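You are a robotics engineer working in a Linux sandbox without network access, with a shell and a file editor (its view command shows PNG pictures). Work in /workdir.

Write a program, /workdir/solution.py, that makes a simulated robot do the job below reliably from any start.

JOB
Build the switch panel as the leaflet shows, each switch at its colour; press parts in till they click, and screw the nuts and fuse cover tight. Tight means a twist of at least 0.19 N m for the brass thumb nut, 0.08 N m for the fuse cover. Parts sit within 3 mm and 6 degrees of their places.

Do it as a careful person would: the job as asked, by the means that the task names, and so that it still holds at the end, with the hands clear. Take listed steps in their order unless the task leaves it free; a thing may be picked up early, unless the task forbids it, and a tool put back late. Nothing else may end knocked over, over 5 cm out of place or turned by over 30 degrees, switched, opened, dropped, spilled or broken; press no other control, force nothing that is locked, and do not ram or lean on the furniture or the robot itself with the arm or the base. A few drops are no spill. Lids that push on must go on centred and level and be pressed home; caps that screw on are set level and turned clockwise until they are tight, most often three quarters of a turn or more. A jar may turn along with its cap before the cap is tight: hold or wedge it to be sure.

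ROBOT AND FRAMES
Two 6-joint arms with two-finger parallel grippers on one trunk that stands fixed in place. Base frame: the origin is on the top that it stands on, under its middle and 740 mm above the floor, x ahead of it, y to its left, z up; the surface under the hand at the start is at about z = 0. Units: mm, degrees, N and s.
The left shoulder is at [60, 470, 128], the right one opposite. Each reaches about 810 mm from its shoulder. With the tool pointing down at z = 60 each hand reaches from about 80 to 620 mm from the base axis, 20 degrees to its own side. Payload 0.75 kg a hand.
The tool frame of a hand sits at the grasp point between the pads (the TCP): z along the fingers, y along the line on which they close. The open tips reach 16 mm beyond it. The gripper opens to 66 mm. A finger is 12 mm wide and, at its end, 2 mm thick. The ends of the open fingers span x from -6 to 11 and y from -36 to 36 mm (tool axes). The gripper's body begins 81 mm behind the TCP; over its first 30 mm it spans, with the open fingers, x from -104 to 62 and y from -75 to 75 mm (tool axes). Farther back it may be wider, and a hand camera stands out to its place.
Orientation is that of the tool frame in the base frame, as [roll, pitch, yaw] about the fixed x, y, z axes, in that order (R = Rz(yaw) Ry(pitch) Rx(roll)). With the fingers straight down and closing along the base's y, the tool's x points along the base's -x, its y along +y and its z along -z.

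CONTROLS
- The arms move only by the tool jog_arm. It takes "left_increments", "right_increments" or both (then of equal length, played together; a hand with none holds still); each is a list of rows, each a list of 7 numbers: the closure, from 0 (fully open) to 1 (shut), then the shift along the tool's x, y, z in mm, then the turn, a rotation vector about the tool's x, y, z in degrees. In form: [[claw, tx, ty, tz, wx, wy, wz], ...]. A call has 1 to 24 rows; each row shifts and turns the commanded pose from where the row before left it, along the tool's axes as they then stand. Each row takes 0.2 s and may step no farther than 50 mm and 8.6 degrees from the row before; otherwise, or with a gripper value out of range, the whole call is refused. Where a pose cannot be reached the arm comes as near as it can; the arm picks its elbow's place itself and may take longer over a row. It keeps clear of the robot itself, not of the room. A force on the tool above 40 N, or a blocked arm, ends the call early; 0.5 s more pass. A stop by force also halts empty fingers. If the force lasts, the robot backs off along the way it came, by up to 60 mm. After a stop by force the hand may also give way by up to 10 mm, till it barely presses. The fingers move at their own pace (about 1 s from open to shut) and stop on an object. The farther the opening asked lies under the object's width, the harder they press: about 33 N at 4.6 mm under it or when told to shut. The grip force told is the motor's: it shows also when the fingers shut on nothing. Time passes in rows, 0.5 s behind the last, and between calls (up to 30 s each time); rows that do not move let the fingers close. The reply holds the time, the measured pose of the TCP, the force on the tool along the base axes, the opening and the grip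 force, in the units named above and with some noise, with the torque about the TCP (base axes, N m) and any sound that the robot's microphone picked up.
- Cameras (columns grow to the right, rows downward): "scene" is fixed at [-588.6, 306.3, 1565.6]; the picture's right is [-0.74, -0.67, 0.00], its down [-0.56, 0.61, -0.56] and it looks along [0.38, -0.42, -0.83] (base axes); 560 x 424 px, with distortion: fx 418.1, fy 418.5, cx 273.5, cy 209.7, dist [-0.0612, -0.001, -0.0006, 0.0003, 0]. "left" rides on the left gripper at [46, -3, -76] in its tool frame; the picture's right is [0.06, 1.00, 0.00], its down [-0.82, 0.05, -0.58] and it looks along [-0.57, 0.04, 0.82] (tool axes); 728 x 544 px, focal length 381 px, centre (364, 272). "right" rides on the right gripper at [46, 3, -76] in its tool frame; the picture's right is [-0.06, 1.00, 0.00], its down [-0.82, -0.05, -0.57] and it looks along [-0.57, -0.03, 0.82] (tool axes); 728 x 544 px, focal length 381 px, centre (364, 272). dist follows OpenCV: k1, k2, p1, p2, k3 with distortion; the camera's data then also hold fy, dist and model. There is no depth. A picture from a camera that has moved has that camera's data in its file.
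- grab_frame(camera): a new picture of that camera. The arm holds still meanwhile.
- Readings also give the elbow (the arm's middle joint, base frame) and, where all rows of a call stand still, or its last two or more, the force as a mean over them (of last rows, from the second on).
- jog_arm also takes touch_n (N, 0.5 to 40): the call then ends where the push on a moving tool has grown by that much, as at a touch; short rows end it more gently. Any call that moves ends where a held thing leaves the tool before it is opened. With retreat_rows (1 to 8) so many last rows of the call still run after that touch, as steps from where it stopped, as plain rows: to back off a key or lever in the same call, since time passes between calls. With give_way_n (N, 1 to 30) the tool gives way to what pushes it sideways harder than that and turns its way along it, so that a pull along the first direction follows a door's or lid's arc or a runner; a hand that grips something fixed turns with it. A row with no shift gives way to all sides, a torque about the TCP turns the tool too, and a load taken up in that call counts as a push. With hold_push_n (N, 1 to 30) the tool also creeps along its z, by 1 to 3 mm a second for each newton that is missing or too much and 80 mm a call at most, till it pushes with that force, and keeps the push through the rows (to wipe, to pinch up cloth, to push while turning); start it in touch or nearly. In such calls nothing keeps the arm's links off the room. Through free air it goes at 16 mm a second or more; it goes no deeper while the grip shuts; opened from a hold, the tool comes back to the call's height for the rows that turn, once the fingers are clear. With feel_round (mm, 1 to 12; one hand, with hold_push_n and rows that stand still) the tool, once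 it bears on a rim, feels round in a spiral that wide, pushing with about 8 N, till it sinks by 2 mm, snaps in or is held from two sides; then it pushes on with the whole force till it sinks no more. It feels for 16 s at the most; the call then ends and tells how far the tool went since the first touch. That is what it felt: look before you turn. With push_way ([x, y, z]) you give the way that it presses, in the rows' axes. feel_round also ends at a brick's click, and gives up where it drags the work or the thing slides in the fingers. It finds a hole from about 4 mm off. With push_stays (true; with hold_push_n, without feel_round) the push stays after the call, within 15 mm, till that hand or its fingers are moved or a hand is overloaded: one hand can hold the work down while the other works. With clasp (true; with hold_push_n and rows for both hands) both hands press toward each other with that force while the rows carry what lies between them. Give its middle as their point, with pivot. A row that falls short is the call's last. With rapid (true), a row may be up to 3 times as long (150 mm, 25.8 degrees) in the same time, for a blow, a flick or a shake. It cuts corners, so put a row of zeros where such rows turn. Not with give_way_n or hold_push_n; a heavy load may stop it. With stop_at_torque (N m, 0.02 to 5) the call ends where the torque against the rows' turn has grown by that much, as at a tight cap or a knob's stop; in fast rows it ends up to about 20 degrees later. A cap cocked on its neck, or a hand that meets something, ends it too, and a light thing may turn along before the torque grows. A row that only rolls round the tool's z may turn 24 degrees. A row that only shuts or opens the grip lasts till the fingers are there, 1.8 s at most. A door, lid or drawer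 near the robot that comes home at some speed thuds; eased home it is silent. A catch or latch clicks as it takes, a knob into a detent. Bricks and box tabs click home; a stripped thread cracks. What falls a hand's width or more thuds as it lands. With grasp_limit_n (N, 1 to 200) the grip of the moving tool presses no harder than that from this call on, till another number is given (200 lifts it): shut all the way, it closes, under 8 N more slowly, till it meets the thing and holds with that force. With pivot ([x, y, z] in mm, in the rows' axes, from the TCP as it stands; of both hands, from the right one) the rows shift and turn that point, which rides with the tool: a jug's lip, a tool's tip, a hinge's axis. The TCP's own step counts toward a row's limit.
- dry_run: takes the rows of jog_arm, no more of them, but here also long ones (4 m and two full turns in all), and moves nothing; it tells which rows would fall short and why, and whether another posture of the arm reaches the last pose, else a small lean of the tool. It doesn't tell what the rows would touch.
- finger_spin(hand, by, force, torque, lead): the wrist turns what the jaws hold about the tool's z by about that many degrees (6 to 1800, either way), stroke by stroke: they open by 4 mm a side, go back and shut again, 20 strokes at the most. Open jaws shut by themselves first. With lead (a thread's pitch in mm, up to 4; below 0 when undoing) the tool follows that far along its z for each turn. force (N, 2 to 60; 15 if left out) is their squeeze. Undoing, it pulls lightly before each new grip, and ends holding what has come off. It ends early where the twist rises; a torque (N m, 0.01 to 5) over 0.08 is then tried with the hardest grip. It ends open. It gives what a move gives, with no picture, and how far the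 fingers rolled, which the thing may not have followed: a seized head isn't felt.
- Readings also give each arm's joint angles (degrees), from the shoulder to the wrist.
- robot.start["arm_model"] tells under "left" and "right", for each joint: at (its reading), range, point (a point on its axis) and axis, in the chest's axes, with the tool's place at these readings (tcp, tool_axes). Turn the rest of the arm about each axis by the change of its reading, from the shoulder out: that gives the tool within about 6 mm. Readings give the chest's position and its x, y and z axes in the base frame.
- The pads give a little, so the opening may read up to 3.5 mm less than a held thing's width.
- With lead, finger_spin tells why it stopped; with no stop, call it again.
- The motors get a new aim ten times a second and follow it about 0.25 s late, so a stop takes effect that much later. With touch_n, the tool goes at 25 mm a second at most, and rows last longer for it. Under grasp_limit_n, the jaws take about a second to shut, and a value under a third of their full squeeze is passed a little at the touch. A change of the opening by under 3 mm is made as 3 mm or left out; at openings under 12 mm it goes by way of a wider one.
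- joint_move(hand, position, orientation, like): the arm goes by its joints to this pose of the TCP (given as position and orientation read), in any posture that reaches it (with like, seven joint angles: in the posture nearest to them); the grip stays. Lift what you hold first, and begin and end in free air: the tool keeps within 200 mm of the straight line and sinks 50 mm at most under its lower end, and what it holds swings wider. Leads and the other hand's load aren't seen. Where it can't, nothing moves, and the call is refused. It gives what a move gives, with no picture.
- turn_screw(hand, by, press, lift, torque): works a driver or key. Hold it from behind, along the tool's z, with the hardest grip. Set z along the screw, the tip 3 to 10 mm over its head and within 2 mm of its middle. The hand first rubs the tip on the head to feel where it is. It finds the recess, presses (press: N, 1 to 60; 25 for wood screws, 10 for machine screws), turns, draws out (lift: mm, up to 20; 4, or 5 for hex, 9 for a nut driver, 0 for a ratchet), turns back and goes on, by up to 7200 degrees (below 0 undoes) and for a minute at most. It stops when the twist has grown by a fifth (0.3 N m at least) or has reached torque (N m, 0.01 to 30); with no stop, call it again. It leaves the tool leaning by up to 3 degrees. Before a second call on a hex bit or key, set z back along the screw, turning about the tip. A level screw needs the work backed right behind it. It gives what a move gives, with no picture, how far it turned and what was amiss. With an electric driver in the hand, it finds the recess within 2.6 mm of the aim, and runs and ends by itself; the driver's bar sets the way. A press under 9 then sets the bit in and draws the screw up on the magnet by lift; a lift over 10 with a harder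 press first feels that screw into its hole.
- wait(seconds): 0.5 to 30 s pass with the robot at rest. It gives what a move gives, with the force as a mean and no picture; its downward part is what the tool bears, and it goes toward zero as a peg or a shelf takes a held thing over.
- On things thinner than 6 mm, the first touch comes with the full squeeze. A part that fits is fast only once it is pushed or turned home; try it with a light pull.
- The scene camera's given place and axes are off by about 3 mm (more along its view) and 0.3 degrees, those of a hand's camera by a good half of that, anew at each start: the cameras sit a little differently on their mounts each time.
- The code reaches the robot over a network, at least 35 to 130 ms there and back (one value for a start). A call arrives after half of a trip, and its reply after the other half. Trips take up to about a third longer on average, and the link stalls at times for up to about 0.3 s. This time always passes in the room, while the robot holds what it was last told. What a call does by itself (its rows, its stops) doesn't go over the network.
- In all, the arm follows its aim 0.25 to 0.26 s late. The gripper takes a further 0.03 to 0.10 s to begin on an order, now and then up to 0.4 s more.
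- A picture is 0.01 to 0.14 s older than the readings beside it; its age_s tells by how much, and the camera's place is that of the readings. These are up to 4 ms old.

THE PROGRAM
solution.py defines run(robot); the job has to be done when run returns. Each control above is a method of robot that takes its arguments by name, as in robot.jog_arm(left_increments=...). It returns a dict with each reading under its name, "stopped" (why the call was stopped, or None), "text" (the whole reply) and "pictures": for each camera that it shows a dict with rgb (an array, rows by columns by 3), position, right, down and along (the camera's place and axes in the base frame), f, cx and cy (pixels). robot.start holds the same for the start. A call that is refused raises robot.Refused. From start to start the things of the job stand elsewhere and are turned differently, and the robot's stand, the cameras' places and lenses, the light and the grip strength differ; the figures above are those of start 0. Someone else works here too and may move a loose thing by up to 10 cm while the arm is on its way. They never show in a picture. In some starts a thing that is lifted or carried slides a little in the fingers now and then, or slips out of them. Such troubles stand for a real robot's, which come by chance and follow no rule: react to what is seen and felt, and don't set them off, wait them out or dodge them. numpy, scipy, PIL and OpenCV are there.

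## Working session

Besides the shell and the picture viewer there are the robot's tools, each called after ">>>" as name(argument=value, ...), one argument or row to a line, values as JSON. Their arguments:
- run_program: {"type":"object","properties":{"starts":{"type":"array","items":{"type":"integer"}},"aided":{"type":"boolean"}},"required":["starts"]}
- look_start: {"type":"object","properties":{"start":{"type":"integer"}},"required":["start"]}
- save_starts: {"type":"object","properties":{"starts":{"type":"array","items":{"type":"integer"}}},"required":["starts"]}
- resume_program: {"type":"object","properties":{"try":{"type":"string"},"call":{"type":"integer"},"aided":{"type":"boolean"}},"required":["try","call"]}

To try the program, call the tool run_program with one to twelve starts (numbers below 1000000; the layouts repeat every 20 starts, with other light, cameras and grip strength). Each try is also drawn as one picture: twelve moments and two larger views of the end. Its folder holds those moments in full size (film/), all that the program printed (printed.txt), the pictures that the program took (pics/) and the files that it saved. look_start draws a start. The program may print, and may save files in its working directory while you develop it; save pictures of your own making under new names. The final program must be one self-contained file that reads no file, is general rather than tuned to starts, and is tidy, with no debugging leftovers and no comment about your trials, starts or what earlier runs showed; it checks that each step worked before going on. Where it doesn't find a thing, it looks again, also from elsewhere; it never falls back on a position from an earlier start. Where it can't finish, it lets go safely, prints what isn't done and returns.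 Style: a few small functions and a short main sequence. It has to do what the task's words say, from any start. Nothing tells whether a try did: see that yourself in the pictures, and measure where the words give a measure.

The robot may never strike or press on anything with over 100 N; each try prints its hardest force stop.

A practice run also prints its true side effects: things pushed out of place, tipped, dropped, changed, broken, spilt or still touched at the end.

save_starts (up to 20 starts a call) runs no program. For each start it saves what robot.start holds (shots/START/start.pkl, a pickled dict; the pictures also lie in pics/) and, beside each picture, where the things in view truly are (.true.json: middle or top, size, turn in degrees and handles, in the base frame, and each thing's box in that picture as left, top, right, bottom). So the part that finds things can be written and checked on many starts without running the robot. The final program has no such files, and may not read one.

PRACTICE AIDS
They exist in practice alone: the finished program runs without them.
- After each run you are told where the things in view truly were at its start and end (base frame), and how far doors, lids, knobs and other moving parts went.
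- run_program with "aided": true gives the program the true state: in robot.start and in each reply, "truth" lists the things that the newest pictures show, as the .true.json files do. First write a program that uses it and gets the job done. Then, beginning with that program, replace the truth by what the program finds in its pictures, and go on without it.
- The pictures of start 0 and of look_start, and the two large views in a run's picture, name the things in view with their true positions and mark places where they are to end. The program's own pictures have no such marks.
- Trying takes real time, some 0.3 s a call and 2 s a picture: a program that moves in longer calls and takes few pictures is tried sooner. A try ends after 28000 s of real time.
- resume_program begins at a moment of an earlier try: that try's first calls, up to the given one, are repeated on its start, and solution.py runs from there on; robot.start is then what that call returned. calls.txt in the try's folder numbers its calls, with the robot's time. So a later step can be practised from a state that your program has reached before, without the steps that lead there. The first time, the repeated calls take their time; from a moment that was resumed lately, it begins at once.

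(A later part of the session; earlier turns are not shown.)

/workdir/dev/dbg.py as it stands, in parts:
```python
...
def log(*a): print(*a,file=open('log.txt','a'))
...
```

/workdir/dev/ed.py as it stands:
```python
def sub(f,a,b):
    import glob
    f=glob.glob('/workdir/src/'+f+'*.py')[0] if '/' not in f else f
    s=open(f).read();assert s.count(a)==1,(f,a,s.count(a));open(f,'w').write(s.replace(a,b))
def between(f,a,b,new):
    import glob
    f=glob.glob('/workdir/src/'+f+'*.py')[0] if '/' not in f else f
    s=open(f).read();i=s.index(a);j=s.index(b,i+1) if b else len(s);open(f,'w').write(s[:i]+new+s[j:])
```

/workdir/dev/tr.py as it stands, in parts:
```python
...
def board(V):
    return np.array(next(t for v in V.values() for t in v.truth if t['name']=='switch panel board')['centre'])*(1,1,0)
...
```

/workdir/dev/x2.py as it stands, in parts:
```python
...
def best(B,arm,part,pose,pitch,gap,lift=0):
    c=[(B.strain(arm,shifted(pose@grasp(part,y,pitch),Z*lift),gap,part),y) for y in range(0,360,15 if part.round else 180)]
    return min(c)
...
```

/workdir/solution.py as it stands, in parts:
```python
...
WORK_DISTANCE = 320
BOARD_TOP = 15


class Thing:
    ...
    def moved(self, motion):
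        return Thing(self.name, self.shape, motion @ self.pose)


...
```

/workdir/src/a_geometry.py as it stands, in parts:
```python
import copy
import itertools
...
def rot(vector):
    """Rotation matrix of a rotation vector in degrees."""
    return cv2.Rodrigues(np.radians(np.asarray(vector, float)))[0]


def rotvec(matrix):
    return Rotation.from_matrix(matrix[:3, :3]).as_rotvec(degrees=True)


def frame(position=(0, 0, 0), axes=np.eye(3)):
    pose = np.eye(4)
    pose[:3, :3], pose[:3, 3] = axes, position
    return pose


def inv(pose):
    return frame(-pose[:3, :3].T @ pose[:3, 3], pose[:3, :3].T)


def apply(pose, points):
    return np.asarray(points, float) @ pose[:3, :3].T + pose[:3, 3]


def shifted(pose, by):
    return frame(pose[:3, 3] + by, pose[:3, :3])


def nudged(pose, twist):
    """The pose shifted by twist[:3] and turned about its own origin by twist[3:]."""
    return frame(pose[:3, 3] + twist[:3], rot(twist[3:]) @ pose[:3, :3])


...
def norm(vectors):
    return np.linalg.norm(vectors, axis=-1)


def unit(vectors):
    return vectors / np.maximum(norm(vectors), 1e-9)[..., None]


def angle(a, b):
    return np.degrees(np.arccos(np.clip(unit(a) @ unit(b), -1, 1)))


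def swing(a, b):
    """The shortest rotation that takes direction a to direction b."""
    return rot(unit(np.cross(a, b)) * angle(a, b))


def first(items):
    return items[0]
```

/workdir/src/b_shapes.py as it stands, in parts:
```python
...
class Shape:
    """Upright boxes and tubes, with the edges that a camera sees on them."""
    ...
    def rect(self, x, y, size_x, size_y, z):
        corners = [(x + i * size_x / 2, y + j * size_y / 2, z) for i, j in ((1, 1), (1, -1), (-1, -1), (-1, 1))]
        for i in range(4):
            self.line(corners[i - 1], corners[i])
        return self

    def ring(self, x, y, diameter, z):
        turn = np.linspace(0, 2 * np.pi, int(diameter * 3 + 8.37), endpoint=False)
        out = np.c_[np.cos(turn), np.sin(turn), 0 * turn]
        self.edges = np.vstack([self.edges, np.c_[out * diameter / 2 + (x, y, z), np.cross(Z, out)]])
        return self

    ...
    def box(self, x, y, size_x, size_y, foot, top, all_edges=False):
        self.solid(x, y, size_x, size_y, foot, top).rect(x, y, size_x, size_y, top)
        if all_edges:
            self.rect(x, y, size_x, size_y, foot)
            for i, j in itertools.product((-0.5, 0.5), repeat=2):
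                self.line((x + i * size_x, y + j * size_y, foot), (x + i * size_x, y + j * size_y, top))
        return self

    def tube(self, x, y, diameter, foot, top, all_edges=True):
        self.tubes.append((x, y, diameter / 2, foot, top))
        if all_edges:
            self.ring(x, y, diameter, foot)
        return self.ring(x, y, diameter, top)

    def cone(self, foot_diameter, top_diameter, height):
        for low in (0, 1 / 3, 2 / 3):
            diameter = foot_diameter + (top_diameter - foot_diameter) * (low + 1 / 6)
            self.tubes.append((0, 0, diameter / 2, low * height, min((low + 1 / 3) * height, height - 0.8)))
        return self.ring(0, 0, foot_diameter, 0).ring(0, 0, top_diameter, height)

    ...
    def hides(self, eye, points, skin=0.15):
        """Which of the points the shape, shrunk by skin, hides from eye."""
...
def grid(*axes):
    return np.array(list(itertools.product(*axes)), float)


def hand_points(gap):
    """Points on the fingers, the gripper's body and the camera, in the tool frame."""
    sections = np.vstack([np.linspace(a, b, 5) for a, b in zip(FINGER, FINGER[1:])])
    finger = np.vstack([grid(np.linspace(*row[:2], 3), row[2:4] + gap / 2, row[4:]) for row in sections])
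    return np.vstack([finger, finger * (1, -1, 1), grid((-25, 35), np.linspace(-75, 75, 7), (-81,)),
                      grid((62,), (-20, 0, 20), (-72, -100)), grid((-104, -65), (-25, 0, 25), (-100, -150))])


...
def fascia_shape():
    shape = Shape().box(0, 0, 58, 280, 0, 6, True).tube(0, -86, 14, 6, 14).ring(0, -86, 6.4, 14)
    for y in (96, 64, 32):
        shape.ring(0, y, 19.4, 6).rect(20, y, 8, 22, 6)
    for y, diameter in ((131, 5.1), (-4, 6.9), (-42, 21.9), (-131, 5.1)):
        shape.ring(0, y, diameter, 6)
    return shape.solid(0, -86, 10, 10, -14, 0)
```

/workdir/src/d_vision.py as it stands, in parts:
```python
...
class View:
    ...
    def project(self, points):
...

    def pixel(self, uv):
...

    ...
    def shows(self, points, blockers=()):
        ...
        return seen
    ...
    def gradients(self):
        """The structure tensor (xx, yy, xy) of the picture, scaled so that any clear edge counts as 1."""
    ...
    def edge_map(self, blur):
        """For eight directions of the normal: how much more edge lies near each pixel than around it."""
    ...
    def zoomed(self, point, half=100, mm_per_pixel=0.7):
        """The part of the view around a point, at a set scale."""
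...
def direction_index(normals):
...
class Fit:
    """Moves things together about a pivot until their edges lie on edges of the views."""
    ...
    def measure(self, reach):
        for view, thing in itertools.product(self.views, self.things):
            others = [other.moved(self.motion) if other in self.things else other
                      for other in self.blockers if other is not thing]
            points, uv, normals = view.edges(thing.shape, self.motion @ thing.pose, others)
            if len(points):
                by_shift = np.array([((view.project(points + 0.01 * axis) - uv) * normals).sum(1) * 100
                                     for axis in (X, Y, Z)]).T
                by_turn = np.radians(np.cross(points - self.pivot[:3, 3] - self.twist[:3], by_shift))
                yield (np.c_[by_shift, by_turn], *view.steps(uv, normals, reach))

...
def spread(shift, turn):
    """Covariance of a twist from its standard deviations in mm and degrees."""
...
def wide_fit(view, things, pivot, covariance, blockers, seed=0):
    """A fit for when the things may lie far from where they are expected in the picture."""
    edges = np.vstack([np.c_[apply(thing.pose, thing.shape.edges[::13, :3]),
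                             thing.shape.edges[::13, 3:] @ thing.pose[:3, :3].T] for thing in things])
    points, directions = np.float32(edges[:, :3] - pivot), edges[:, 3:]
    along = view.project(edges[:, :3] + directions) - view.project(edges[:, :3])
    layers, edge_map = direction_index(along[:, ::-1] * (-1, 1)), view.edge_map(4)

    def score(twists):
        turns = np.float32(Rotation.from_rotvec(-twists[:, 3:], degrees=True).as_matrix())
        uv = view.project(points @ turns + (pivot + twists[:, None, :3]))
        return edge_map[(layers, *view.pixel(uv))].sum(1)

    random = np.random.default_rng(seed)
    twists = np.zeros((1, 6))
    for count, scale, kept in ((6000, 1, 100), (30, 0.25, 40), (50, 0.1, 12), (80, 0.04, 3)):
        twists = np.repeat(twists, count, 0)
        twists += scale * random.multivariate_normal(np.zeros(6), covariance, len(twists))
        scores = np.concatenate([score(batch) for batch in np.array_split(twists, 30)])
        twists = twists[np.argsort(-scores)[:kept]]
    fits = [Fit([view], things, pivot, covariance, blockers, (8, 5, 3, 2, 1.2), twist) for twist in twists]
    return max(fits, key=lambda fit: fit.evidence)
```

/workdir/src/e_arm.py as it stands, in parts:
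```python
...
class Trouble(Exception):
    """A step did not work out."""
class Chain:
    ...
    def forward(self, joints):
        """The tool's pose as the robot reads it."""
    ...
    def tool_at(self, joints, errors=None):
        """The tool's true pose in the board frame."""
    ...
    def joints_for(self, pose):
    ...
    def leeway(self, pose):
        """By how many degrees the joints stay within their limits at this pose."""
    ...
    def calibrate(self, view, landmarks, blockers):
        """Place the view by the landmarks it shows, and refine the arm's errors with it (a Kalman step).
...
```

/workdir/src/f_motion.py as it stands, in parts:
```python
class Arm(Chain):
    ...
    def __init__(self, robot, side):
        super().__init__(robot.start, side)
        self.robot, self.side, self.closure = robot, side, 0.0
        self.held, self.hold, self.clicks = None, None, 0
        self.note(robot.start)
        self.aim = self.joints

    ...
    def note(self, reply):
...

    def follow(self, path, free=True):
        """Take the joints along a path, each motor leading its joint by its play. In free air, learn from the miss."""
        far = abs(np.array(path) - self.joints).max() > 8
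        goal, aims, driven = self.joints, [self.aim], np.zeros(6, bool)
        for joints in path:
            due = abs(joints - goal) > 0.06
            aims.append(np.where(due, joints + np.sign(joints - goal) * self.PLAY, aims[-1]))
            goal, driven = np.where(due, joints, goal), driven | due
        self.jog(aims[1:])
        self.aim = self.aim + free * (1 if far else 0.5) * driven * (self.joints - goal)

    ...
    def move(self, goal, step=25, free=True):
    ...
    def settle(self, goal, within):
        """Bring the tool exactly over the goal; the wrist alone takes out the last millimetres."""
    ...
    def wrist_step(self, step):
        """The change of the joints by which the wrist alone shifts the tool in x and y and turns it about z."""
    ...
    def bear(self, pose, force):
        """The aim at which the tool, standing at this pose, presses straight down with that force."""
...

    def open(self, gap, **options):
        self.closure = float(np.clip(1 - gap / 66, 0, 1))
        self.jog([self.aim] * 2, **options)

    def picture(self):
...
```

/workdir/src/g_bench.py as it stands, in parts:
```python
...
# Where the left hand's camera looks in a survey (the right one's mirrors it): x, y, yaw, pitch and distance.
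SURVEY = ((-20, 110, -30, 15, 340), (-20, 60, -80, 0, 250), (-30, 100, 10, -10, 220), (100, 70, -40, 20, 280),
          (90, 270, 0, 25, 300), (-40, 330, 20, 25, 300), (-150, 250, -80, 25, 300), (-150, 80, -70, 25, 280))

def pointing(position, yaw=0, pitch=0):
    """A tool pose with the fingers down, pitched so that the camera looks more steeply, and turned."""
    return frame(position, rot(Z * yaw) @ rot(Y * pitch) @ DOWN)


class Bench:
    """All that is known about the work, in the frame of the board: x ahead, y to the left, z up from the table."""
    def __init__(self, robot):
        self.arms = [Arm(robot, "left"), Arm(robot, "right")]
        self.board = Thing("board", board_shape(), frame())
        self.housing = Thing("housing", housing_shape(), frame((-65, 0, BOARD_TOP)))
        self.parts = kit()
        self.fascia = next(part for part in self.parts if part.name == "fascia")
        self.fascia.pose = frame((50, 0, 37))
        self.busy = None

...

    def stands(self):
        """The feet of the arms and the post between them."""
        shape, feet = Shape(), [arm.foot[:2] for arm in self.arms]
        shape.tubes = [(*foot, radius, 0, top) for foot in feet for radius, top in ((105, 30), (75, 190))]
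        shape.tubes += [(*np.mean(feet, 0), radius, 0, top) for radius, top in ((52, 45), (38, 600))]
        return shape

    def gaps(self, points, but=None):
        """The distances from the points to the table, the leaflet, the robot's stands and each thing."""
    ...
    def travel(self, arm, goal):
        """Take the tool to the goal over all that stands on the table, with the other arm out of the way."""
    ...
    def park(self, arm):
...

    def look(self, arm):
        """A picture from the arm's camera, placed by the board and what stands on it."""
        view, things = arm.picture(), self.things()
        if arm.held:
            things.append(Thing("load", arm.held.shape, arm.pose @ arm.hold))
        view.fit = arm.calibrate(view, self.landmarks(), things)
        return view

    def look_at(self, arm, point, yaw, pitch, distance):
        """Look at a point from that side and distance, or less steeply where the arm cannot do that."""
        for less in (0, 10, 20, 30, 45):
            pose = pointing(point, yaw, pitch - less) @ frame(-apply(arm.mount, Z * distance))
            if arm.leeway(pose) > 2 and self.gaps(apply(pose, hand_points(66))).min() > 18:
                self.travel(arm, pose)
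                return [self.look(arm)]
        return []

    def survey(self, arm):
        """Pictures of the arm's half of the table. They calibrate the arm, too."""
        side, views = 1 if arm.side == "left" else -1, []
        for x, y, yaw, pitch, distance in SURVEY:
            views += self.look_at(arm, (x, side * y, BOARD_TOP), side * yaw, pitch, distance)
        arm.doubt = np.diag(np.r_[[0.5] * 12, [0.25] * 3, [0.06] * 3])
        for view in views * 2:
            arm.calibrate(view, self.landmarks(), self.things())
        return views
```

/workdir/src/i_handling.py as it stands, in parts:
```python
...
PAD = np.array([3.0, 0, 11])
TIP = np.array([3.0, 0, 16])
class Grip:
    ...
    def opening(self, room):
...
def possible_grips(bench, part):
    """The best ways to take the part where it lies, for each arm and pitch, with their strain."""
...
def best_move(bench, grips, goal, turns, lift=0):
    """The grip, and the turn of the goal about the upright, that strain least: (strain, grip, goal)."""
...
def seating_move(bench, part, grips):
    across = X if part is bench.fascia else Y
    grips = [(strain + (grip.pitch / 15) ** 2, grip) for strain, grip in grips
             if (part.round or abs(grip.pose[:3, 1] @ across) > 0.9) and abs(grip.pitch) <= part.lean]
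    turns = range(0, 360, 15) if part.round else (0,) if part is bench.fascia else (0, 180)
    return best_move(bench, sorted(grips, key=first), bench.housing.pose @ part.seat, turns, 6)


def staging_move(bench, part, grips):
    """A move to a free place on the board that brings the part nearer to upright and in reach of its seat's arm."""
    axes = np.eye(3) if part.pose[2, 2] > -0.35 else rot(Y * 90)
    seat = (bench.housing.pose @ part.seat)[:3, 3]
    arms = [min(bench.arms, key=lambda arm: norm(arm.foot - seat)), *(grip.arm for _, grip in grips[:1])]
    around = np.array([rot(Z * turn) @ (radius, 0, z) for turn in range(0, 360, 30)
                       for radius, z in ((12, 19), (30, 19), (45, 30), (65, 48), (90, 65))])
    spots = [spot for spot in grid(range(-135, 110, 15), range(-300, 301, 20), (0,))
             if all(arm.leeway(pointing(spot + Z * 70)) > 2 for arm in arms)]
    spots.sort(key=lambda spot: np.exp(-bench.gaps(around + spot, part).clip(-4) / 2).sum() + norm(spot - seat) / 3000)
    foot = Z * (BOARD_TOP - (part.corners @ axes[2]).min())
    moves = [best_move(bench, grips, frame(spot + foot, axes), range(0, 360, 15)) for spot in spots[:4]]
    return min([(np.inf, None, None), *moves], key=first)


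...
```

```bash
cd /workdir && cat > src/c_kit.py <<'EOF'


# ---------------------------------------------------------------- the kit

WORK_DISTANCE = 320
BOARD_TOP = 15
SWITCH_POCKETS = ((-60, 215, 19), (-60, 265, 19), (-60, 315, 19))
SWITCH_HOLES = (96, 64, 32)


class Thing:
    def __init__(self, name, shape, pose=None):
        self.name, self.shape, self.pose = name, shape, pose

    def at(self, pose):
        return Thing(self.name, self.shape, pose)

    def hulls(self):
        return [apply(self.pose, hull) for hull in self.shape.hulls()]


class Part(Thing):
    """A part of the panel. Its origin is the middle of its foot.

    seat: where it belongs, along and above its host. entry: how far above that it first meets the panel.
    grip: the height down to which the fingers take it. lean: how far they may lean while they put it in.
    pressed: the opening and the height at which they press it home. pocket: where the board has a place for it.
    """

    def __init__(self, name, shape, host, seat, entry, grip, pressed=None, lean=20,
                 snaps=False, torque=0, tone=None, pocket=None):
        super().__init__(name, shape, frame(pocket) if pocket else None)
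        self.host, self.offset, self.entry, self.grip = host, frame((0, *seat)), entry, grip
        self.pressed, self.lean, self.snaps, self.torque, self.tone = pressed, lean, snaps, torque, tone
        self.corners = np.vstack(shape.hulls())
        self.size, self.round = np.ptp(self.corners, axis=0), not shape.boxes
        self.middle = Z * min(self.corners[:, 2].max() / 2, 16)
        self.started = min(entry - 2, 7.5)
        self.clicked = self.fitted = False

    @property
    def seat(self):
        return self.host.pose @ self.offset

    @property
    def centre(self):
        return apply(self.pose, self.middle)

    @property
    def proud(self):
        """How far the part stands above its seat; infinite where it does not stand over it."""
        local = inv(self.seat) @ self.pose
        square = self.round or abs(local[0, 1]) < 0.1
        return local[2, 3] if square and norm(apply(local, self.middle)[:2]) < 2.8 and local[2, 2] > 0.99 else np.inf


def kit(housing):
    """The parts in the leaflet's order."""
    block = Shape().box(0, 0, 37.5, 25.7, 0, 10.5, True)
    for x, y in grid((-12.2, 0, 12.2), (-6.3, 6.3)):
        block.ring(x, y, 4.6, 10.5)
    unit_box = Shape().box(0, 0, 37.3, 33.3, 0, 22, True).tube(0, 0, 9, 22, 24, False).tube(0, 0, 6, 24, 50.7, False)
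    driver = Shape().box(0, 0, 37.6, 49.6, 0, 14, True)
    for y in range(-16, 17, 4):
        driver.rect(0, y, 26, 1.5, 14)
    nut = Shape().tube(0, 0, 13.7, 0, 4).tube(0, 0, 23.8, 4, 13).ring(0, 0, 4.8, 13).ring(0, 0, 4.8, 0)
    switch = Shape().tube(0, 0, 19, 7, 20).tube(0, 0, 22.9, 20, 21.8).tube(0, 0, 15.8, 21.8, 25)
    knob = Shape().cone(24.4, 21.3, 16).ring(0, 0, 6.2, 0)
    outlet = Shape().tube(0, 0, 21.8, 0, 17.8).tube(0, 0, 27.9, 17.8, 20.8).tube(0, 0, 13.6, 20.8, 24.2)
    fuse = Shape().tube(0, 0, 5.9, 0, 32).ring(0, 0, 5.9, 26).ring(0, 0, 5.9, 6)
    cover = Shape().cone(22.4, 20.4, 19.8).ring(0, 0, 14.6, 0)
    dimmer = Part("dimmer", unit_box, housing, (-4, 6), 5, 8, (18, 22), tone="dark")
    fascia = Part("fascia", fascia_shape(), housing, (0, 38), 19, -3.5, (24, 6), 40, pocket=(50, 0, 37))
    return [Part("terminal block", block, housing, (-64, 6), 5, 3.5, (6, 10.5), snaps=True, tone="warm"),
            dimmer,
            Part("LED driver", driver, housing, (70, 6), 5, 4, (18, 14), tone="light"),
            fascia,
            Part("left nut", nut, housing, (131, 44), 9, 3, lean=0, torque=0.19, tone="warm"),
            Part("right nut", nut, housing, (-131, 44), 9, 3, lean=0, torque=0.19, tone="warm"),
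            *(Part(colour + " switch", switch, fascia, (hole, -14), 13, 16.5, (4, 25), 50, True, pocket=pocket)
              for colour, hole, pocket in zip(("red", "green", "blue"), SWITCH_HOLES, SWITCH_POCKETS)),
            Part("knob", knob, dimmer, (0, 39), 12, 4, (4, 16), snaps=True, tone="light"),
            Part("outlet", outlet.ring(0, 0, 5.5, 24.2), fascia, (-42, -12), 18, 14.5, (4, 24), snaps=True,
                 tone="light", pocket=(-110, -215, 21)),
            Part("fuse", fuse, fascia, (-86, -11), 25, 21, (0, 32), 50, pocket=(-110, -268, 19)),
            Part("fuse cover", cover, fascia, (-86, 6), 16, 6, lean=0, torque=0.08, tone="dark")]
EOF
cat > src/h_find.py <<'EOF'


# ---------------------------------------------------------------- finding parts

def known_pixels(bench, view, margin, extra=()):
    """The pixels that show a known thing, other than the bare board."""
    return view.cover([hull for thing in bench.things() for hull in thing.hulls()][1:] + list(extra), margin)


def clutter(bench, views):
    """The places on the board and the table where the views show something unknown, the clearest first."""
    xs, ys = np.arange(-290, 240, 2), np.arange(-480, 481, 2)
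    cells = grid(xs, ys, (10,)).reshape(len(xs), len(ys), 3)
    cells[..., 2] += BOARD_TOP * (abs(cells[..., :2]) < BOARD_HALF).all(-1)
    rim = Shape().rect(0, 0, *2 * BOARD_HALF, 0).edges[::10, :3]
    fixtures = [np.array([a, b, a + Z * BOARD_TOP, b + Z * BOARD_TOP]) for a, b in zip(rim, np.roll(rim, 1, 0))]
    fixtures += [hull.clip(None, (1e3, 1e3, 130)) for hull in bench.stands().hulls()]
    total, weight = 0, 0.3
    for view in views:
        free, pixels = view.free & ~known_pixels(bench, view, 5, fixtures), view.pixel(view.project(cells))
        tensor = view.gradients()
        xx, yy, xy = (cv2.GaussianBlur(layer[pixels], (0, 0), 5) for layer in tensor * (tensor[0] + tensor[1]) * free)
        seen = cv2.GaussianBlur(np.float32(free[pixels]), (0, 0), 5) + 1e-3
        cornered = np.sqrt(np.maximum(xx + yy - np.hypot(xx - yy, 2 * xy), 0) / seen)
        share = seen * unit(view.camera[:3, 3] - cells)[..., 2] ** 4
        total, weight = total + share * cornered, weight + share
    heat, places = total / weight * ((cells[..., 0] < 165) | (abs(cells[..., 1]) > 300)), []
    while heat.max() > 0.2 and len(places) < 16:
        places.append(cells.reshape(-1, 3)[heat.argmax()])
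        heat[norm(cells - places[-1]) < 32] = 0
    return places


def ledges(bench, point):
    """Places near a point where a part could lie on top of other things."""
    places = []
    for x, y in point[:2] + grid((-36, 0, 36), (-36, 0, 36)):
        boxes = [hull for thing in bench.things() for hull in thing.hulls() if len(hull) == 8][1:]
        tops = {round(box[:, 2].max()) for box in boxes
                if (box.min(0)[:2] - 12 < (x, y)).all() and (box.max(0)[:2] + 12 > (x, y)).all()}
        places += [np.array([x, y, top + 10]) for top in sorted(tops)[-3:]]
    return places


def resting_axes(part, place):
    """The ways a part may rest there, in groups: upright, on its head, on its side, leaning over the board's edge."""
    def spun(axes, span):
        return [rot(Z * yaw) @ axes for yaw in range(0, span, 15)]

    upright = spun(np.eye(3), 1 if part.round else 180)
    groups = [upright, [rot(X * 180) @ axes for axes in upright], spun(rot(X * 90), 360)]
    if not part.round:
        groups.append(spun(rot(Y * 90), 360))
    tilts = [tilt for tilt in range(20, 341, 10) if abs(tilt - 180) > 15] if part.round else (15, 29, 43)
    for outward in (X, -X, Y, -Y):
        if abs(place @ outward - abs(outward[:2]) @ BOARD_HALF - 10) < 35:
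            groups.append([rot(np.cross(Z, outward) * tilt) @ axes for tilt in tilts for axes in upright])
    return groups


def tone_of(thing, views):
    _, green, blue = np.vstack([view.image[view.cover(thing.hulls()) & view.free] for view in views]).T + 10
    return "warm" if np.percentile(green / blue, 75) > 1.45 else "light" if np.percentile(green, 75) > 135 else "dark"


def fit_part(bench, part, views, pose, level):
    """The part fitted to the views from this pose on, kept level or not: (how sure that is, pose)."""
    freedom = spread((3, 3, 1), (0.1, 0.1, 8)) if level else spread((3, 3, 2), 6)
    fit = Fit(views, [part.at(pose)], apply(pose, part.middle), freedom, bench.things(part), (3, 2, 1.2, 1))
    pose, worth = fit.motion @ pose, fit.evidence * (fit.quality > 0.43) * (1.15 if level else 1)
    if worth > 0 and part.tone and tone_of(part.at(pose), views) != part.tone:
        worth *= 0.5
    return worth * (1 if part.round or pose[2, 2] > 0.5 else 0.7), pose


class Spot:
    """A place where something may lie, in the views that show it best."""

    def __init__(self, bench, views, place):
        self.bench, self.place, self.zooms = bench, place, []
        around, on_ledge = place + grid((-15, 0, 15), (-15, 0, 15), (4,)), place[2] > BOARD_TOP + 12
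        steps = np.arange(-24, 25, 1.5)
        self.shifts = grid(steps, steps, (place[2] - 10,) if on_ledge else (0, BOARD_TOP))
        worth = [view.shows(around, bench.things()).mean() ** 2 / norm(view.camera[:3, 3] - place) for view in views]
        self.views = [views[i] for i in np.argsort(worth)[::-1][:4] if worth[i] > 0.3 * max(worth)]
        for view in self.views:
            zoom = view.zoomed(place)
            zoom.free &= on_ledge | ~known_pixels(bench, zoom, 2)
            windows = np.lib.stride_tricks.sliding_window_view(zoom.edge_map(2), (81, 81), (1, 2))
            zoom.free[:] = True
            self.zooms.append((zoom, windows[..., ::2, ::2]))

    def slide(self, part, axes):
        """Where the part, turned like this, best matches the edges of the views: (score, pose)."""
        pose = frame(self.place - axes @ part.middle, axes)
        shifts = self.shifts - Z * apply(pose, part.corners)[:, 2].min()
        score = np.zeros(len(shifts))
        for zoom, windows in self.zooms:
            _, uv, normals = zoom.edges(part.shape, pose, spacing=4)
            column, row = (uv - 39.5).astype(int).clip(0, windows.shape[1] - 1).T
            moves = (zoom.project(self.place + shifts) - zoom.project(self.place)) / 2 + 20
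            sums = windows[direction_index(normals), row, column].sum(0)
            score += cv2.remap(sums, np.float32(moves[None]), None, cv2.INTER_LINEAR)[0]
        return score.max(), shifted(pose, shifts[score.argmax()])

    def match(self, part):
        """The pose in which the part best explains what is seen here: (how sure that is, pose)."""
        guesses = [pose for group in resting_axes(part, self.place)
                   for _, pose in sorted((self.slide(part, axes) for axes in group), key=first)[-3:]]
        return max((fit_part(self.bench, part, self.views, pose, abs(pose[2, 2]) > 0.999) for pose in guesses), key=first)


def find_parts(bench, views, places=()):
    """Forget the loose parts that are not where they were, then find the missing ones that the views show."""
    for part in bench.parts:
        if part.pose is not None and not part.fitted and part is not bench.fascia:
            fit = Fit(views, [part], part.centre, spread(1.5, 2), bench.things(), (2, 1.2))
            if fit.count > 60 and fit.quality < 0.35:
                part.pose = None
    missing, matches = [part for part in bench.parts if part.pose is None], []
    for place in [*clutter(bench, views), *places]:
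        spot = Spot(bench, views, place)
        matches += [(*spot.match(kind), shape) for shape, kind in {part.shape: part for part in missing}.items()]
    for worth, pose, shape in sorted(matches, key=first, reverse=True):
        takers = [part for part in missing if part.shape is shape and part.pose is None]
        if takers and worth > 12 and bench.vacant(takers[0], pose):
            takers[0].pose = pose


def look_around(bench, part, places=()):
    """Look at a part closely from several sides; where it is gone, seek it in these views."""
    centre = part.centre
    views = bench.close_views(part, 2 if part.pose[2, 2] > 0.99 else 3)
    level = nudged(part.pose, np.r_[0, 0, 0, rotvec(swing(part.pose[:3, 2], Z * np.sign(part.pose[2, 2])))])
    matches = [fit_part(bench, part, views, shifted(level, -Z * drop), True) for drop in (0, 2, 4)]
    matches.append(fit_part(bench, part, views, part.pose, False))
    if part is bench.fascia:
        fits = [wide_fit(view, [part], centre, spread((35, 25, 12), (12, 20, 15)), bench.things()) for view in views]
        matches += [fit_part(bench, part, views, fit.motion @ part.pose, False) for fit in fits]
    elif centre[2] < BOARD_TOP + 20:
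        part.pose = None
        matches.append(Spot(bench, views, np.r_[centre[:2], BOARD_TOP + 3]).match(part))
    worth, pose = max(matches, key=first)
    if worth > 12:
        part.pose = pose
    elif part is not bench.fascia:
        part.pose = None
        find_parts(bench, views, ledges(bench, centre))
    return worth > 12


def locate(bench, part):
    """Make sure of the part's pose, surveying the whole table again if need be."""
    for _ in range(4):
        if part.pose is None:
            find_parts(bench, bench.survey())
        if part.pose is not None and look_around(bench, part):
            return
    raise Trouble(f"the {part.name} is not to be seen")


def colour_order(bench, views, points):
    """Which of three points is the red, the green and the blue one."""
    colours = [np.log(10 + np.median([view.image[view.pixel(view.project(point))] for view in views
                                      if view.shows(point[None] + Z, bench.things())[0]], 0)) for point in points]
    return max(itertools.permutations(range(3)), key=lambda order: np.trace(np.take(colours, order, 0)))


def take_stock(bench):
    """Find all parts, pair each switch with the hole of its colour and each nut with the nearer stud."""
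    views = []
    while bench.surveys < 3 and any(part.pose is None for part in bench.parts):
        views += bench.survey()
        find_parts(bench, views)
    switches, nuts = ([part for part in bench.parts if kind in part.name] for kind in ("switch", "nut"))
    if any(switch.pose is None for switch in switches):
        raise Trouble("a switch is not to be seen")
    poses = [switch.pose for switch in switches]
    caps = colour_order(bench, views, [apply(pose, Z * 25) for pose in poses])
    labels = colour_order(bench, views, apply(bench.fascia.pose, grid((20,), SWITCH_HOLES, (6,))))
    for switch, cap, label in zip(switches, caps, labels):
        switch.pose, switch.offset[1, 3] = poses[cap], SWITCH_HOLES[label]
    if all(nut.pose is not None for nut in nuts) and nuts[0].centre[1] < nuts[1].centre[1]:
        nuts[0].pose, nuts[1].pose = nuts[1].pose, nuts[0].pose
EOF
python - <<'EOF'
exec(open('dev/ed.py').read())
sub('h','def look_around(bench, part, places=()):','def look_around(bench, part):')
sub('c','BOARD_TOP = 15\n','BOARD_TOP = 15\nBOARD_HALF = np.array([160, 360])\n')
sub('d','other.moved(self.motion) if','other.at(self.motion @ other.pose) if')
between('d','    edges = np.vstack([np.c_[apply(thing.pose, thing.shape.edges[::13','    points, directions','''    edges = []
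    for thing in things:
        eye = apply(inv(thing.pose), view.camera[:3, 3])
        outline = thing.shape.outline(eye)
        outline = outline[~thing.shape.hides(eye, outline[:, :3])]
        edges += list(np.c_[apply(thing.pose, outline[:, :3]), outline[:, 3:] @ thing.pose[:3, :3].T])
    edges = np.array(edges[::len(edges) // 400 + 1])
''')
between('f','    def jog','    def follow','''    def rows(self, start, aim):
        """The rows of jog_arm that take the motors from one set of joint angles to another."""
        step = inv(self.forward(start - self.SAG)) @ self.forward(aim - self.SAG)
        if norm(step[:3, 3]) > 48 or norm(rotvec(step)) > (8.4 if (aim - start)[:5].any() else 23):
            return self.rows(start, (start + aim) / 2) + self.rows((start + aim) / 2, aim)
        return [np.r_[self.closure, step[:3, 3], rotvec(step)].tolist()]

    def jog(self, aims, **options):
        """Lead the motors through these joint angles. Tells whether they got to the end."""
        rows = [row for start, aim in zip([self.aim, *aims], aims) for row in self.rows(start, aim)]
        self.aim = aims[-1]
        for begin in range(0, len(rows), 24):
            self.note(self.robot.jog_arm(**{self.side + "_increments": rows[begin:begin + 24]}, **options))
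            if self.reply["stopped"]:
                self.aim = self.joints + self.SAG
                if "stop_at_torque" in options and "torque" in self.reply["stopped"]:
                    return False
                raise Trouble(f"the {self.side} arm stopped: {self.reply['stopped']}")
        return True

''')
sub('f','''    def open(self, gap, **options):
        self.closure = float(np.clip(1 - gap / 66, 0, 1))
        self.jog([self.aim] * 2, **options)
''','''    def ease_to(self, aim):
        self.jog(np.linspace(self.aim, aim, 4)[1:])

    def open(self, gap):
        self.closure = float(np.clip(1 - gap / 66, 0, 1))
        self.jog([self.aim] * 2)
''')
between('g','SURVEY = ','def pointing','''SURVEY = ((-20, 110, -30, 15, 340), (-20, 60, -80, 0, 250), (-30, 100, 10, -10, 220), (125, 40, -55, 25, 260),
          (125, 160, -35, 25, 260), (100, 300, 0, 25, 300), (-40, 330, 20, 25, 300), (-150, 250, -80, 25, 300),
          (-150, 80, -70, 25, 280))


''')
between('g','        self.parts = kit()','    def stands','''        self.parts = kit(self.housing)
        self.fascia = next(part for part in self.parts if part.name == "fascia")
        self.busy, self.current, self.surveys = None, None, 0

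    def things(self, but=None):
        held = [arm.held for arm in self.arms]
        return [self.board, self.housing] + [
            part for part in self.parts if part.pose is not None and part is not but and part not in held]

    def landmarks(self):
        return [thing for thing in (self.board, self.housing, self.fascia) if thing is not self.current]

    def vacant(self, part, pose):
        """Whether there is room for the part at this pose."""
        points = apply(pose, part.middle + 0.6 * (np.vstack([part.corners, part.middle]) - part.middle))
        return all(thing.shape.distance(apply(inv(thing.pose), points)) > 0 for thing in self.things(part)[1:])

''')
between('g','    def look(self',None,'''    def look(self, arm):
        """A picture from the arm's camera, placed by the board and what stands on it."""
        view, load = arm.picture(), [arm.held.at(arm.pose @ arm.hold)] if arm.held else []
        arm.calibrate(view, self.landmarks(), self.things() + load)
        return view

    def viewpoint(self, arm, point, yaw, pitch, distance):
        """The tool pose for looking at a point from that side and distance, if the arm can take it."""
        pose = pointing(point, yaw, pitch) @ frame(-apply(arm.mount, Z * distance))
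        return [pose] if arm.leeway(pose) > 2 and self.gaps(apply(pose, hand_points(66))).min() > 18 else []

    def close_views(self, part, count):
        """Pictures of a part from sides that show much of it and lie well apart."""
        points, choices, views = apply(part.pose, (part.corners + part.middle) / 2 + 3 * Z), [], []
        for arm, yaw, pitch in itertools.product(self.arms, range(-150, 151, 15), (-10, 5, 20)):
            for pose in self.viewpoint(arm, part.centre, yaw, pitch, 180 + part.size[1] / 5):
                eye = apply(pose, arm.mount[:3, 3])
                hidden = np.any([thing.shape.hides(apply(inv(thing.pose), eye), apply(inv(thing.pose), points))
                                 for thing in self.things(part)], 0).mean()
                cost = 2 * hidden + 0.1 * self.strain(arm, pose, 66) + abs(pitch - 10) / 100
                choices.append((cost, arm, pose, eye - part.centre))
        for _ in range(min(count, len(choices))):
            _, arm, pose, taken = min(choices, key=lambda choice: choice[0] + 0.5 * (choice[1] is not self.busy))
            self.travel(arm, pose)
            views.append(self.look(arm))
            choices = [(cost + 2 * np.exp(-angle(side, taken) / 25), *rest, side) for cost, *rest, side in choices]
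        return views

    def survey_half(self, arm):
        """Pictures of the arm's half of the table, each time from other places. They calibrate the arm, too."""
        side, views = 1 if arm.side == "left" else -1, []
        change = np.random.default_rng(self.surveys).uniform(-1, 1, (len(SURVEY), 5)) * (50, 50, 35, 8, 40)
        for x, y, yaw, pitch, distance in SURVEY + change * bool(self.surveys):
            poses = [pose for less in (0, 10, 20, 30, 45)
                     for pose in self.viewpoint(arm, (x, side * y, BOARD_TOP), side * yaw, pitch - less, distance)]
            if poses:
                self.travel(arm, poses[0])
                views.append(self.look(arm))
        if arm.doubt[0, 0] > 100:
            raise Trouble("the board is not to be seen")
        arm.doubt = np.diag(np.r_[[0.5] * 12, [0.25] * 3, [0.06] * 3])
        for view in views * 2:
            arm.calibrate(view, self.landmarks(), self.things())
        return views

    def survey(self):
        left, right = self.arms
        views = self.survey_half(left)
        if not self.surveys:
            right.errors[:3] = left.errors[:3]
        views += self.survey_half(right)
        self.surveys += 1
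        return views
''')
sub('i','best_move(bench, sorted(grips, key=first), bench.housing.pose @ part.seat, turns, 6)','best_move(bench, sorted(grips, key=first), part.seat, turns, 6)')
between('i','def staging_move',None,'''def free_spots(bench, part, arms):
    """Places on the board that one of these arms and an arm for the part's seat reach, the roomiest first."""
    def reaches(arm, point):
        return arm.leeway(pointing(np.r_[point[:2], 70])) > 4

    seaters = [arm for arm in bench.arms if reaches(arm, part.seat[:3, 3])] or bench.arms
    around = np.array([rot(Z * turn) @ (radius, 0, z) for turn in range(0, 360, 30)
                       for radius, z in ((12, 19), (30, 19), (45, 30), (65, 48), (90, 65))])
    spots = [spot for spot in grid(range(-130, 125, 15), range(-300, 301, 20), (0,))
             if all(any(reaches(arm, spot) for arm in group) for group in (arms, seaters))
             and bench.vacant(part, frame(spot + Z * BOARD_TOP))]
    spots.sort(key=lambda spot: np.exp(-bench.gaps(around + spot, part).clip(-4) / 2).sum()
               + (norm(spot - part.seat[:3, 3]) + norm(spot - part.centre)) / 3000)
    return [spot for i, spot in enumerate(spots) if all(norm(spot - other) > 30 for other in spots[:i])]


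def staging_move(bench, part, grips):
    """A move to a free place on the board that brings the part nearer to upright and within reach of its seat."""
    axes = np.eye(3) if part.pose[2, 2] > -0.35 else rot(Y * 90)
    foot, turns = Z * (BOARD_TOP - (part.corners @ axes[2]).min()), range(0, 360, 15 if part.round else 180)
    moves = (best_move(bench, grips, frame(spot + foot, axes), turns)
             for spot in free_spots(bench, part, {grip.arm for _, grip in grips})[:12])
    return min(itertools.islice((move for move in moves if move[1]), 2), key=first, default=(np.inf, None, None))


def choose_move(bench, part):
    """How to take the part, and where to: its seat if that can be done, else a place on the way."""
    grips = possible_grips(bench, part)
    for plan in (seating_move, staging_move):
        _, grip, goal = plan(bench, part, grips)
        if grip:
            return grip, goal, plan is seating_move
    raise Trouble(f"there is no way to take the {part.name}")
''')
EOF
cat > src/j_steps.py <<'EOF'


# ---------------------------------------------------------------- moving parts

def check_grip(arm, width):
    if abs(arm.gap + 1.2 - width) > min(4, width / 2):
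        raise Trouble(f"the {arm.side} hand does not hold it")


def clear_way(tool):
    """The most upright direction in which the fingers slide off what they hold."""
    return unit(Z - tool[:3, 1] * tool[2, 1])


def pick(bench, grip):
    arm, part = grip.arm, grip.part
    up = clear_way(part.pose @ grip.pose)
    bench.travel(arm, shifted(part.pose @ grip.pose, up * 50))
    freedom = spread((2, 2, 0.2), (0.1, 0.1, 3))
    fit = Fit([bench.look(arm)], [part], part.centre, freedom, bench.things())
    if fit.quality < 0.35 or norm(fit.twist[:3]) > 4:
        raise Trouble("it has moved")
    part.pose = fit.motion @ part.pose
    tool = part.pose @ grip.pose
    arm.open(grip.opening(12))
    arm.settle(shifted(tool, up * 25), 1)
    arm.move(tool, 10)
    arm.settle(tool, 0.7)
    arm.open(0)
    check_grip(arm, grip.width)
    arm.held, arm.hold, arm.width = part, inv(arm.pose) @ part.pose, grip.width
    arm.hold[1, 3] -= apply(arm.hold, part.middle)[1]
    arm.move(shifted(tool, up * 40), 10)


def sight_load(arm, view):
    """Measure how the held part sits in the fingers."""
    check_grip(arm, arm.width)
    load, pivot, axes = arm.held.at(arm.pose @ arm.hold), apply(arm.pose, PAD), np.kron(np.eye(2), arm.pose[:3, :3])
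    near = Fit([view], [load], pivot, axes @ spread((1, 0.5, 1), (0.5, 1.5, 0.5)) @ axes.T)
    slid = wide_fit(view, [load], pivot, axes @ spread((3, 0.5, 3), (1.5, 8, 1.5)) @ axes.T, ())
    fit = slid if slid.evidence > 1.15 * near.evidence + 5 else near
    arm.hold = inv(arm.pose) @ fit.motion @ load.pose
    return norm(fit.twist[:3]) + norm(fit.twist[3:]) / 3


def sight_panel(bench, arm, view):
    """Measure where the panel stands in its jig, and where on it the held part's host is."""
    panel, host = [bench.housing] + [part for part in bench.parts if part.fitted], arm.held.host
    for things, play in ((panel, 1), ([host], 0.2 * (host is not bench.housing) + 0.001)):
        freedom = spread((play, play, 0.001), (0.001, 0.001, 0.4 * play))
        fit = Fit([view], things, host.pose[:3, 3], freedom, panel + [arm.held.at(arm.pose @ arm.hold)])
        for thing in things:
            thing.pose = fit.motion @ thing.pose if fit.quality > 0.4 else thing.pose


def lower(arm, tool):
    """Lower the tool toward a pose until it rests on something. Gives the height that is left."""
    height = arm.pose[2, 3] - tool[2, 3]
    while True:
        height -= 3
        arm.move(shifted(tool, Z * height), 1.5, free=False)
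        left = arm.pose[2, 3] - tool[2, 3]
        if (left > height + 1.5 and arm.load > 4) or left > height + 9 or left < -4:
            return left


def feel(arm, tool, left, wiggle):
    """Bear lightly on a rim and circle ever wider until the held part sinks in."""
    base = arm.bear(shifted(tool, Z * left), 4)
    for radius in (1, 2, 3, 4):
        turn = np.linspace(0, 2 * np.pi, 18)
        steps = np.c_[np.cos(turn), np.sin(turn), wiggle * np.sin(3 * turn)] * (radius + turn[:, None] / 6.3 - 0.5)
        arm.jog([base + arm.wrist_step(step) for step in steps])
        if arm.pose[2, 3] - tool[2, 3] < left - 1.5:
            return True
    return False


def release(arm):
    """Let go where the part rests, and lift the open hand clear."""
    arm.ease_to(arm.joints)
    if arm.held:
        arm.held.pose, arm.held = arm.pose @ arm.hold, None
    arm.open(arm.gap + 8)
    arm.move(shifted(arm.pose, clear_way(arm.pose) * max(25, 75 - arm.pose[2, 3] + TIP[2])), 10)
    arm.open(66)


def set_down(bench, arm, goal):
    bench.travel(arm, shifted(goal, Z * 25) @ inv(arm.hold))
    sight_load(arm, bench.look(arm))
    tool = goal @ inv(arm.hold)
    arm.settle(shifted(tool, Z * 18), 0.6)
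    arm.move(shifted(tool, Z * 6), 4)
    lower(arm, tool)
    release(arm)


def line_up(bench, arm, turn, height):
    """Hold the part exactly over its seat at that height, and give the tool's pose with the part seated."""
    part = arm.held
    for look in range(5):
        arm.settle(shifted(part.seat @ turn, Z * (height + (2 if look else 12))) @ inv(arm.hold), 1)
        view = bench.look(arm)
        change = sight_load(arm, view)
        sight_panel(bench, arm, view)
        if look and change < 1.5:
            break
    tool = part.seat @ turn @ inv(arm.hold)
    arm.settle(shifted(tool, Z * height), 0.4)
    return tool


def insert(bench, arm, goal):
    """Bring the held part into its seat, feeling for the way where it catches, and leave it there."""
    part, clicks = arm.held, arm.clicks
    turn, in_bay = inv(part.seat) @ goal, part.host is bench.housing and part.offset[2, 3] < 10
    height = (32 if in_bay else part.entry) + 3
    bench.travel(arm, shifted(goal, Z * (height + 18)) @ inv(arm.hold))
    for _ in range(3):
        tool = line_up(bench, arm, turn, height)
        for _ in range(3):
            left = lower(arm, tool)
            if left < part.started:
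                part.clicked = arm.clicks > clicks
                return release(arm)
            if not feel(arm, tool, left, 0 if part.round else 0.4):
                break
        arm.move(shifted(arm.pose, Z * (height + 5 - left)), 5)
    raise Trouble("it does not go in")


def recover(bench):
    """After a mishap: put back what is still held, and get the hand clear."""
    arm = bench.busy
    if arm is None:
        return
    if arm.held and arm.gap > arm.width / 2 and "left the tool" not in arm.reply["text"]:
        with contextlib.suppress(Trouble):
            arm.move(shifted(arm.pose, Z * 40), 8)
            return set_down(bench, arm, arm.held.pose)
    with contextlib.suppress(Trouble):
        release(arm)


# ---------------------------------------------------------------- fastening

def best_stance(bench, part, poses, gap):
    """The arm and the tool pose among these that strain least."""
    strain, arm, pose = min(((bench.strain(arm, pose, gap, part) + 2 * (arm is not bench.busy), arm, pose)
                             for arm in bench.arms for pose in poses), key=first)
    if strain == np.inf:
        raise Trouble("its seat is out of reach")
    return arm, pose


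def press(bench, part):
    """Press on the part with the fingertips, harder and harder until it clicks if it is of that kind."""
    gap, height = part.pressed
    poses = [part.pose @ pointing(Z * height, yaw, pitch) @ frame(-TIP)
             for yaw in range(0, 360, 30 if part.round else 90) for pitch in (0, -10, 10, -20, 20, -30)]
    arm, tool = best_stance(bench, part, poses, gap)
    bench.travel(arm, shifted(tool, Z * max(25, 92 - tool[2, 3])))
    arm.open(gap)
    arm.settle(shifted(tool, Z * max(8, 92 - tool[2, 3])), 0.7)
    arm.settle(shifted(tool, Z * 6), 0.7)
    clicks = arm.clicks
    lower(arm, tool)
    for force in range(8, 45 if part.snaps else 9, 4):
        if arm.clicks == clicks and arm.load < 33:
            arm.ease_to(arm.bear(shifted(tool, Z * (arm.pose[2, 3] - tool[2, 3])), force))
    part.clicked |= arm.clicks > clicks
    release(arm)


def regrip(arm, part, spin):
    """Take a fresh grip on a screwed part, with the wrist turned to this angle and its axis on the thread's."""
    arm.open(part.size[0] + 11)
    joints = arm.joints_for(part.seat @ pointing(Z * (part.grip + 2 + TIP[2])))
    joints[5] = spin * arm.sign
    arm.jog(arm.spun((joints[5] - arm.joints[5]) * arm.sign, 22))
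    arm.settle(arm.tool_at(joints), 0.6)
    arm.open(0)
    check_grip(arm, part.size[0])


def tighten(arm, torque):
    """Turn on in small steps until the twist is well above the torque asked. Tells whether it got there."""
    twists = []
    for step in range(20):
        arm.jog(arm.spun(3, 1.5))
        twists.append(arm.reply[arm.side + "_moment"][2])
        if sum(twists[-3:]) / 3 > 1.35 * torque + 0.07:
            return True
    return False


def screw(bench, part):
    """Turn the part clockwise, stroke by stroke, until it is tight."""
    poses = [part.seat @ pointing(Z * (part.grip + 2 + TIP[2]), yaw) for yaw in range(0, 360, 30)]
    arm, tool = best_stance(bench, part, poses, part.size[0] + 11)
    bench.travel(arm, shifted(tool, Z * 30))
    for _ in range(12):
        regrip(arm, part, -160)
        if not arm.jog(arm.spun(312, 13), stop_at_torque=0.08):
            arm.ease_to(arm.joints)
            regrip(arm, part, -40)
            part.clicked = tighten(arm, part.torque)
            if part.clicked:
                break
    release(arm)


# ---------------------------------------------------------------- the job

def advance(bench, part):
    """Look where the part is and take the next step with it."""
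    locate(bench, part)
    if part.proud < 1 and (part.clicked or not (part.snaps or part.torque)):
        part.fitted = True
    elif part.proud < part.started:
        (screw if part.torque else press)(bench, part)
    else:
        grip, goal, final = choose_move(bench, part)
        pick(bench, grip)
        (insert if final else set_down)(bench, grip.arm, goal)


def install(bench, part):
    bench.current = part
    for _ in range(14):
        try:
            advance(bench, part)
        except Trouble as trouble:
            print(f"{part.name}: {trouble}")
            recover(bench)
        if part.fitted:
            return
    raise Trouble(f"the {part.name} could not be fitted")


def run(robot):
    bench = Bench(robot)
    try:
        for arm in bench.arms:
            bench.park(arm)
        take_stock(bench)
        for part in bench.parts:
            install(bench, part)
        print("The panel is built.")
    except (Trouble, robot.Refused) as trouble:
        print(f"Stopped: {trouble}. Not done:", ", ".join(part.name for part in bench.parts if not part.fitted))
    with contextlib.suppress(Trouble, robot.Refused):
        if bench.busy:
            bench.park(bench.busy)
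EOF
sed -i 's/^import copy/import contextlib\nimport copy/' src/a_geometry.py
python - <<'EOF'
exec(open('/workdir/dev/ed.py').read())
sub('f','''    def ease_to''','''    def spun(self, turn, step):
        """The aims that turn the tool clockwise about its own axis, in steps of at most so many degrees."""
        turns = np.linspace(0, turn, int(np.ceil(abs(turn) / step + 1e-9 * (not turn))) + 1)[1:]
        return self.aim + np.outer(turns, np.eye(6)[5] * self.sign)

    def ease_to''')
sub('f','self.held, self.hold, self.clicks = None, None, 0','self.held, self.hold, self.width, self.clicks = None, None, 0, 0')
EOF
./lg 012_start15 | grep -E "^ tw|turned|gripped" | cut -c1-120 | sed -n '1,22p;50,66p'
```

```text
 gripped 226.7 [ 0.24 0.11 0.54 -0.65 -0.31 0.09] [-0.6, -0.8, -0.1] [0.08, -0.04, -0.05] 23.4
 turned 233.2 [-0.57 0.7 0.12 -0.65 0.07 41.39] [-0.5, 0.2, -0.9] [0.07, -0.01, 0.03] 23.4
 gripped 240.5 [-0.36 0.3 0.95 -0.66 -0.17 0.29] [-0.5, 1.0, -0.7] [0.05, -0.06, -0.05] 23.2
 turned 246.2 [-1.05 0.09 0.72 -0.77 0.24 40.78] [-0.2, 0.3, 0.8] [-0.03, 0.07, 0.05] 22.8
 gripped 252.7 [-0.36 0.21 1.58 -0.73 -0.24 0.29] [0.2, 1.1, -0.6] [0.02, -0.06, -0.03] 23.4
 turned 257.3 [-0.76 0.29 1.55 -0.7 0.2 41.28] [0.7, 0.7, 0.2] [0.01, -0.01, 0.03] 23.4
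 gripped 264.9 [-0.21 -0.57 -0.33 0.16 0.14 0.31] [0.6, 2.7, 0.0] [0.02, -0.11, -0.06] 23.2
 turned 271.1 [-0.41 -0.89 -0.64 0.38 0.09 40.53] [0.3, 3.3, -1.3] [0.02, -0.05, 0.06] 22.8
 gripped 282.5 [-0.51 -0.72 -0.05 0.44 0.43 0.1 ] [-0.6, 1.1, -0.3] [0.1, 0.02, -0.01] 23.4
 turned 286.7 [-0.31 -0.74 -0.15 0.67 0.29 40.64] [0.7, 1.0, 0.3] [0.0, -0.04, 0.01] 23.4
 gripped 294.5 [-0.13 0.29 -0.65 -0.11 -0.14 0.62] [-1.4, -2.3, 0.1] [0.05, 0.05, -0.02] 23.2
 turned 299.9 [-0.14 1. -0.95 -0.18 -0.12 41.63] [-0.2, -0.5, 0.4] [0.02, -0.04, 0.02] 22.8
 gripped 307.1 [-0.29 -0.37 0.28 -0.79 -0.3 0.42] [-0.8, -2.1, -0.7] [0.07, 0.1, 0.03] 23.4
 turned 312.1 [-0.52 1.03 0.28 -0.58 -0.06 41.41] [0.1, 0.4, 0.6] [0.03, 0.01, 0.13] 23.0
 gripped 321.2 [-0.11 0.45 0.92 -0.61 -0.43 -0.48] [1.1, -0.9, 0.0] [-0.07, -0.01, -0.05] 23.4
 turned 324.1 [ 8.96 -11.44 1.19 -1.44 -2.85 -106.71] [-1.5, -4.1, 3.6] [0.03, 0.04, -0.01] 4.8
 gripped 340.5 [-0.43 -0.63 0.33 -0.59 -0.3 -0.28] [-0.5, -1.3, 2.3] [-0.04, 0.09, 0.07] 20.6
 tw 0.5 0.6 0.1 30.0
 tw 1.0 1.2 0.13 30.4
 tw 1.5 1.2 0.11 30.0
 tw 2.0 1.7 0.09 29.9
 tw 2.5 2.2 0.13 30.1
 tw 35.0 34.0 0.44 29.7
 tw 37.0 35.9 0.43 29.7
 tw 39.0 37.9 0.55 30.1
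 tw 41.0 39.8 0.47 30.2
 tw 43.0 42.7 0.23 29.8
 tw 45.0 44.6 0.24 29.8
 tw 47.0 46.2 0.26 30.0
 tw 49.0 48.7 0.05 30.1
 tw 51.0 50.3 0.26 29.9
 tw 53.0 52.3 0.4 29.6
 tw 55.0 54.5 0.04 29.9
 tw 57.0 56.7 0.1 29.7
 tw 59.0 58.5 0.11 29.7
 gripped 505.7 [-1.41 -1.47 -1.23 -0.35 -0.09 0.59] [1.0, 0.6, 1.9] [-0.06, 0.01, -0.06] 21.2
 turned 511.5 [-1.41 -1.47 -1.13 -0.41 0.05 41.19] [0.2, -0.1, 0.3] [0.0, 0.03, 0.04] 21.2
 gripped 519.0 [ 0.22 0.4 0.11 0.06 -0.69 0.51] [0.2, 2.1, 4.1] [-0.08, -0.02, 0.04] 21.8
 turned 523.2 [-0.18 0.6 0.01 -0.13 -0.69 41.23] [0.7, 0.3, 0.5] [-0.02, -0.02, 0.02] 21.8
```

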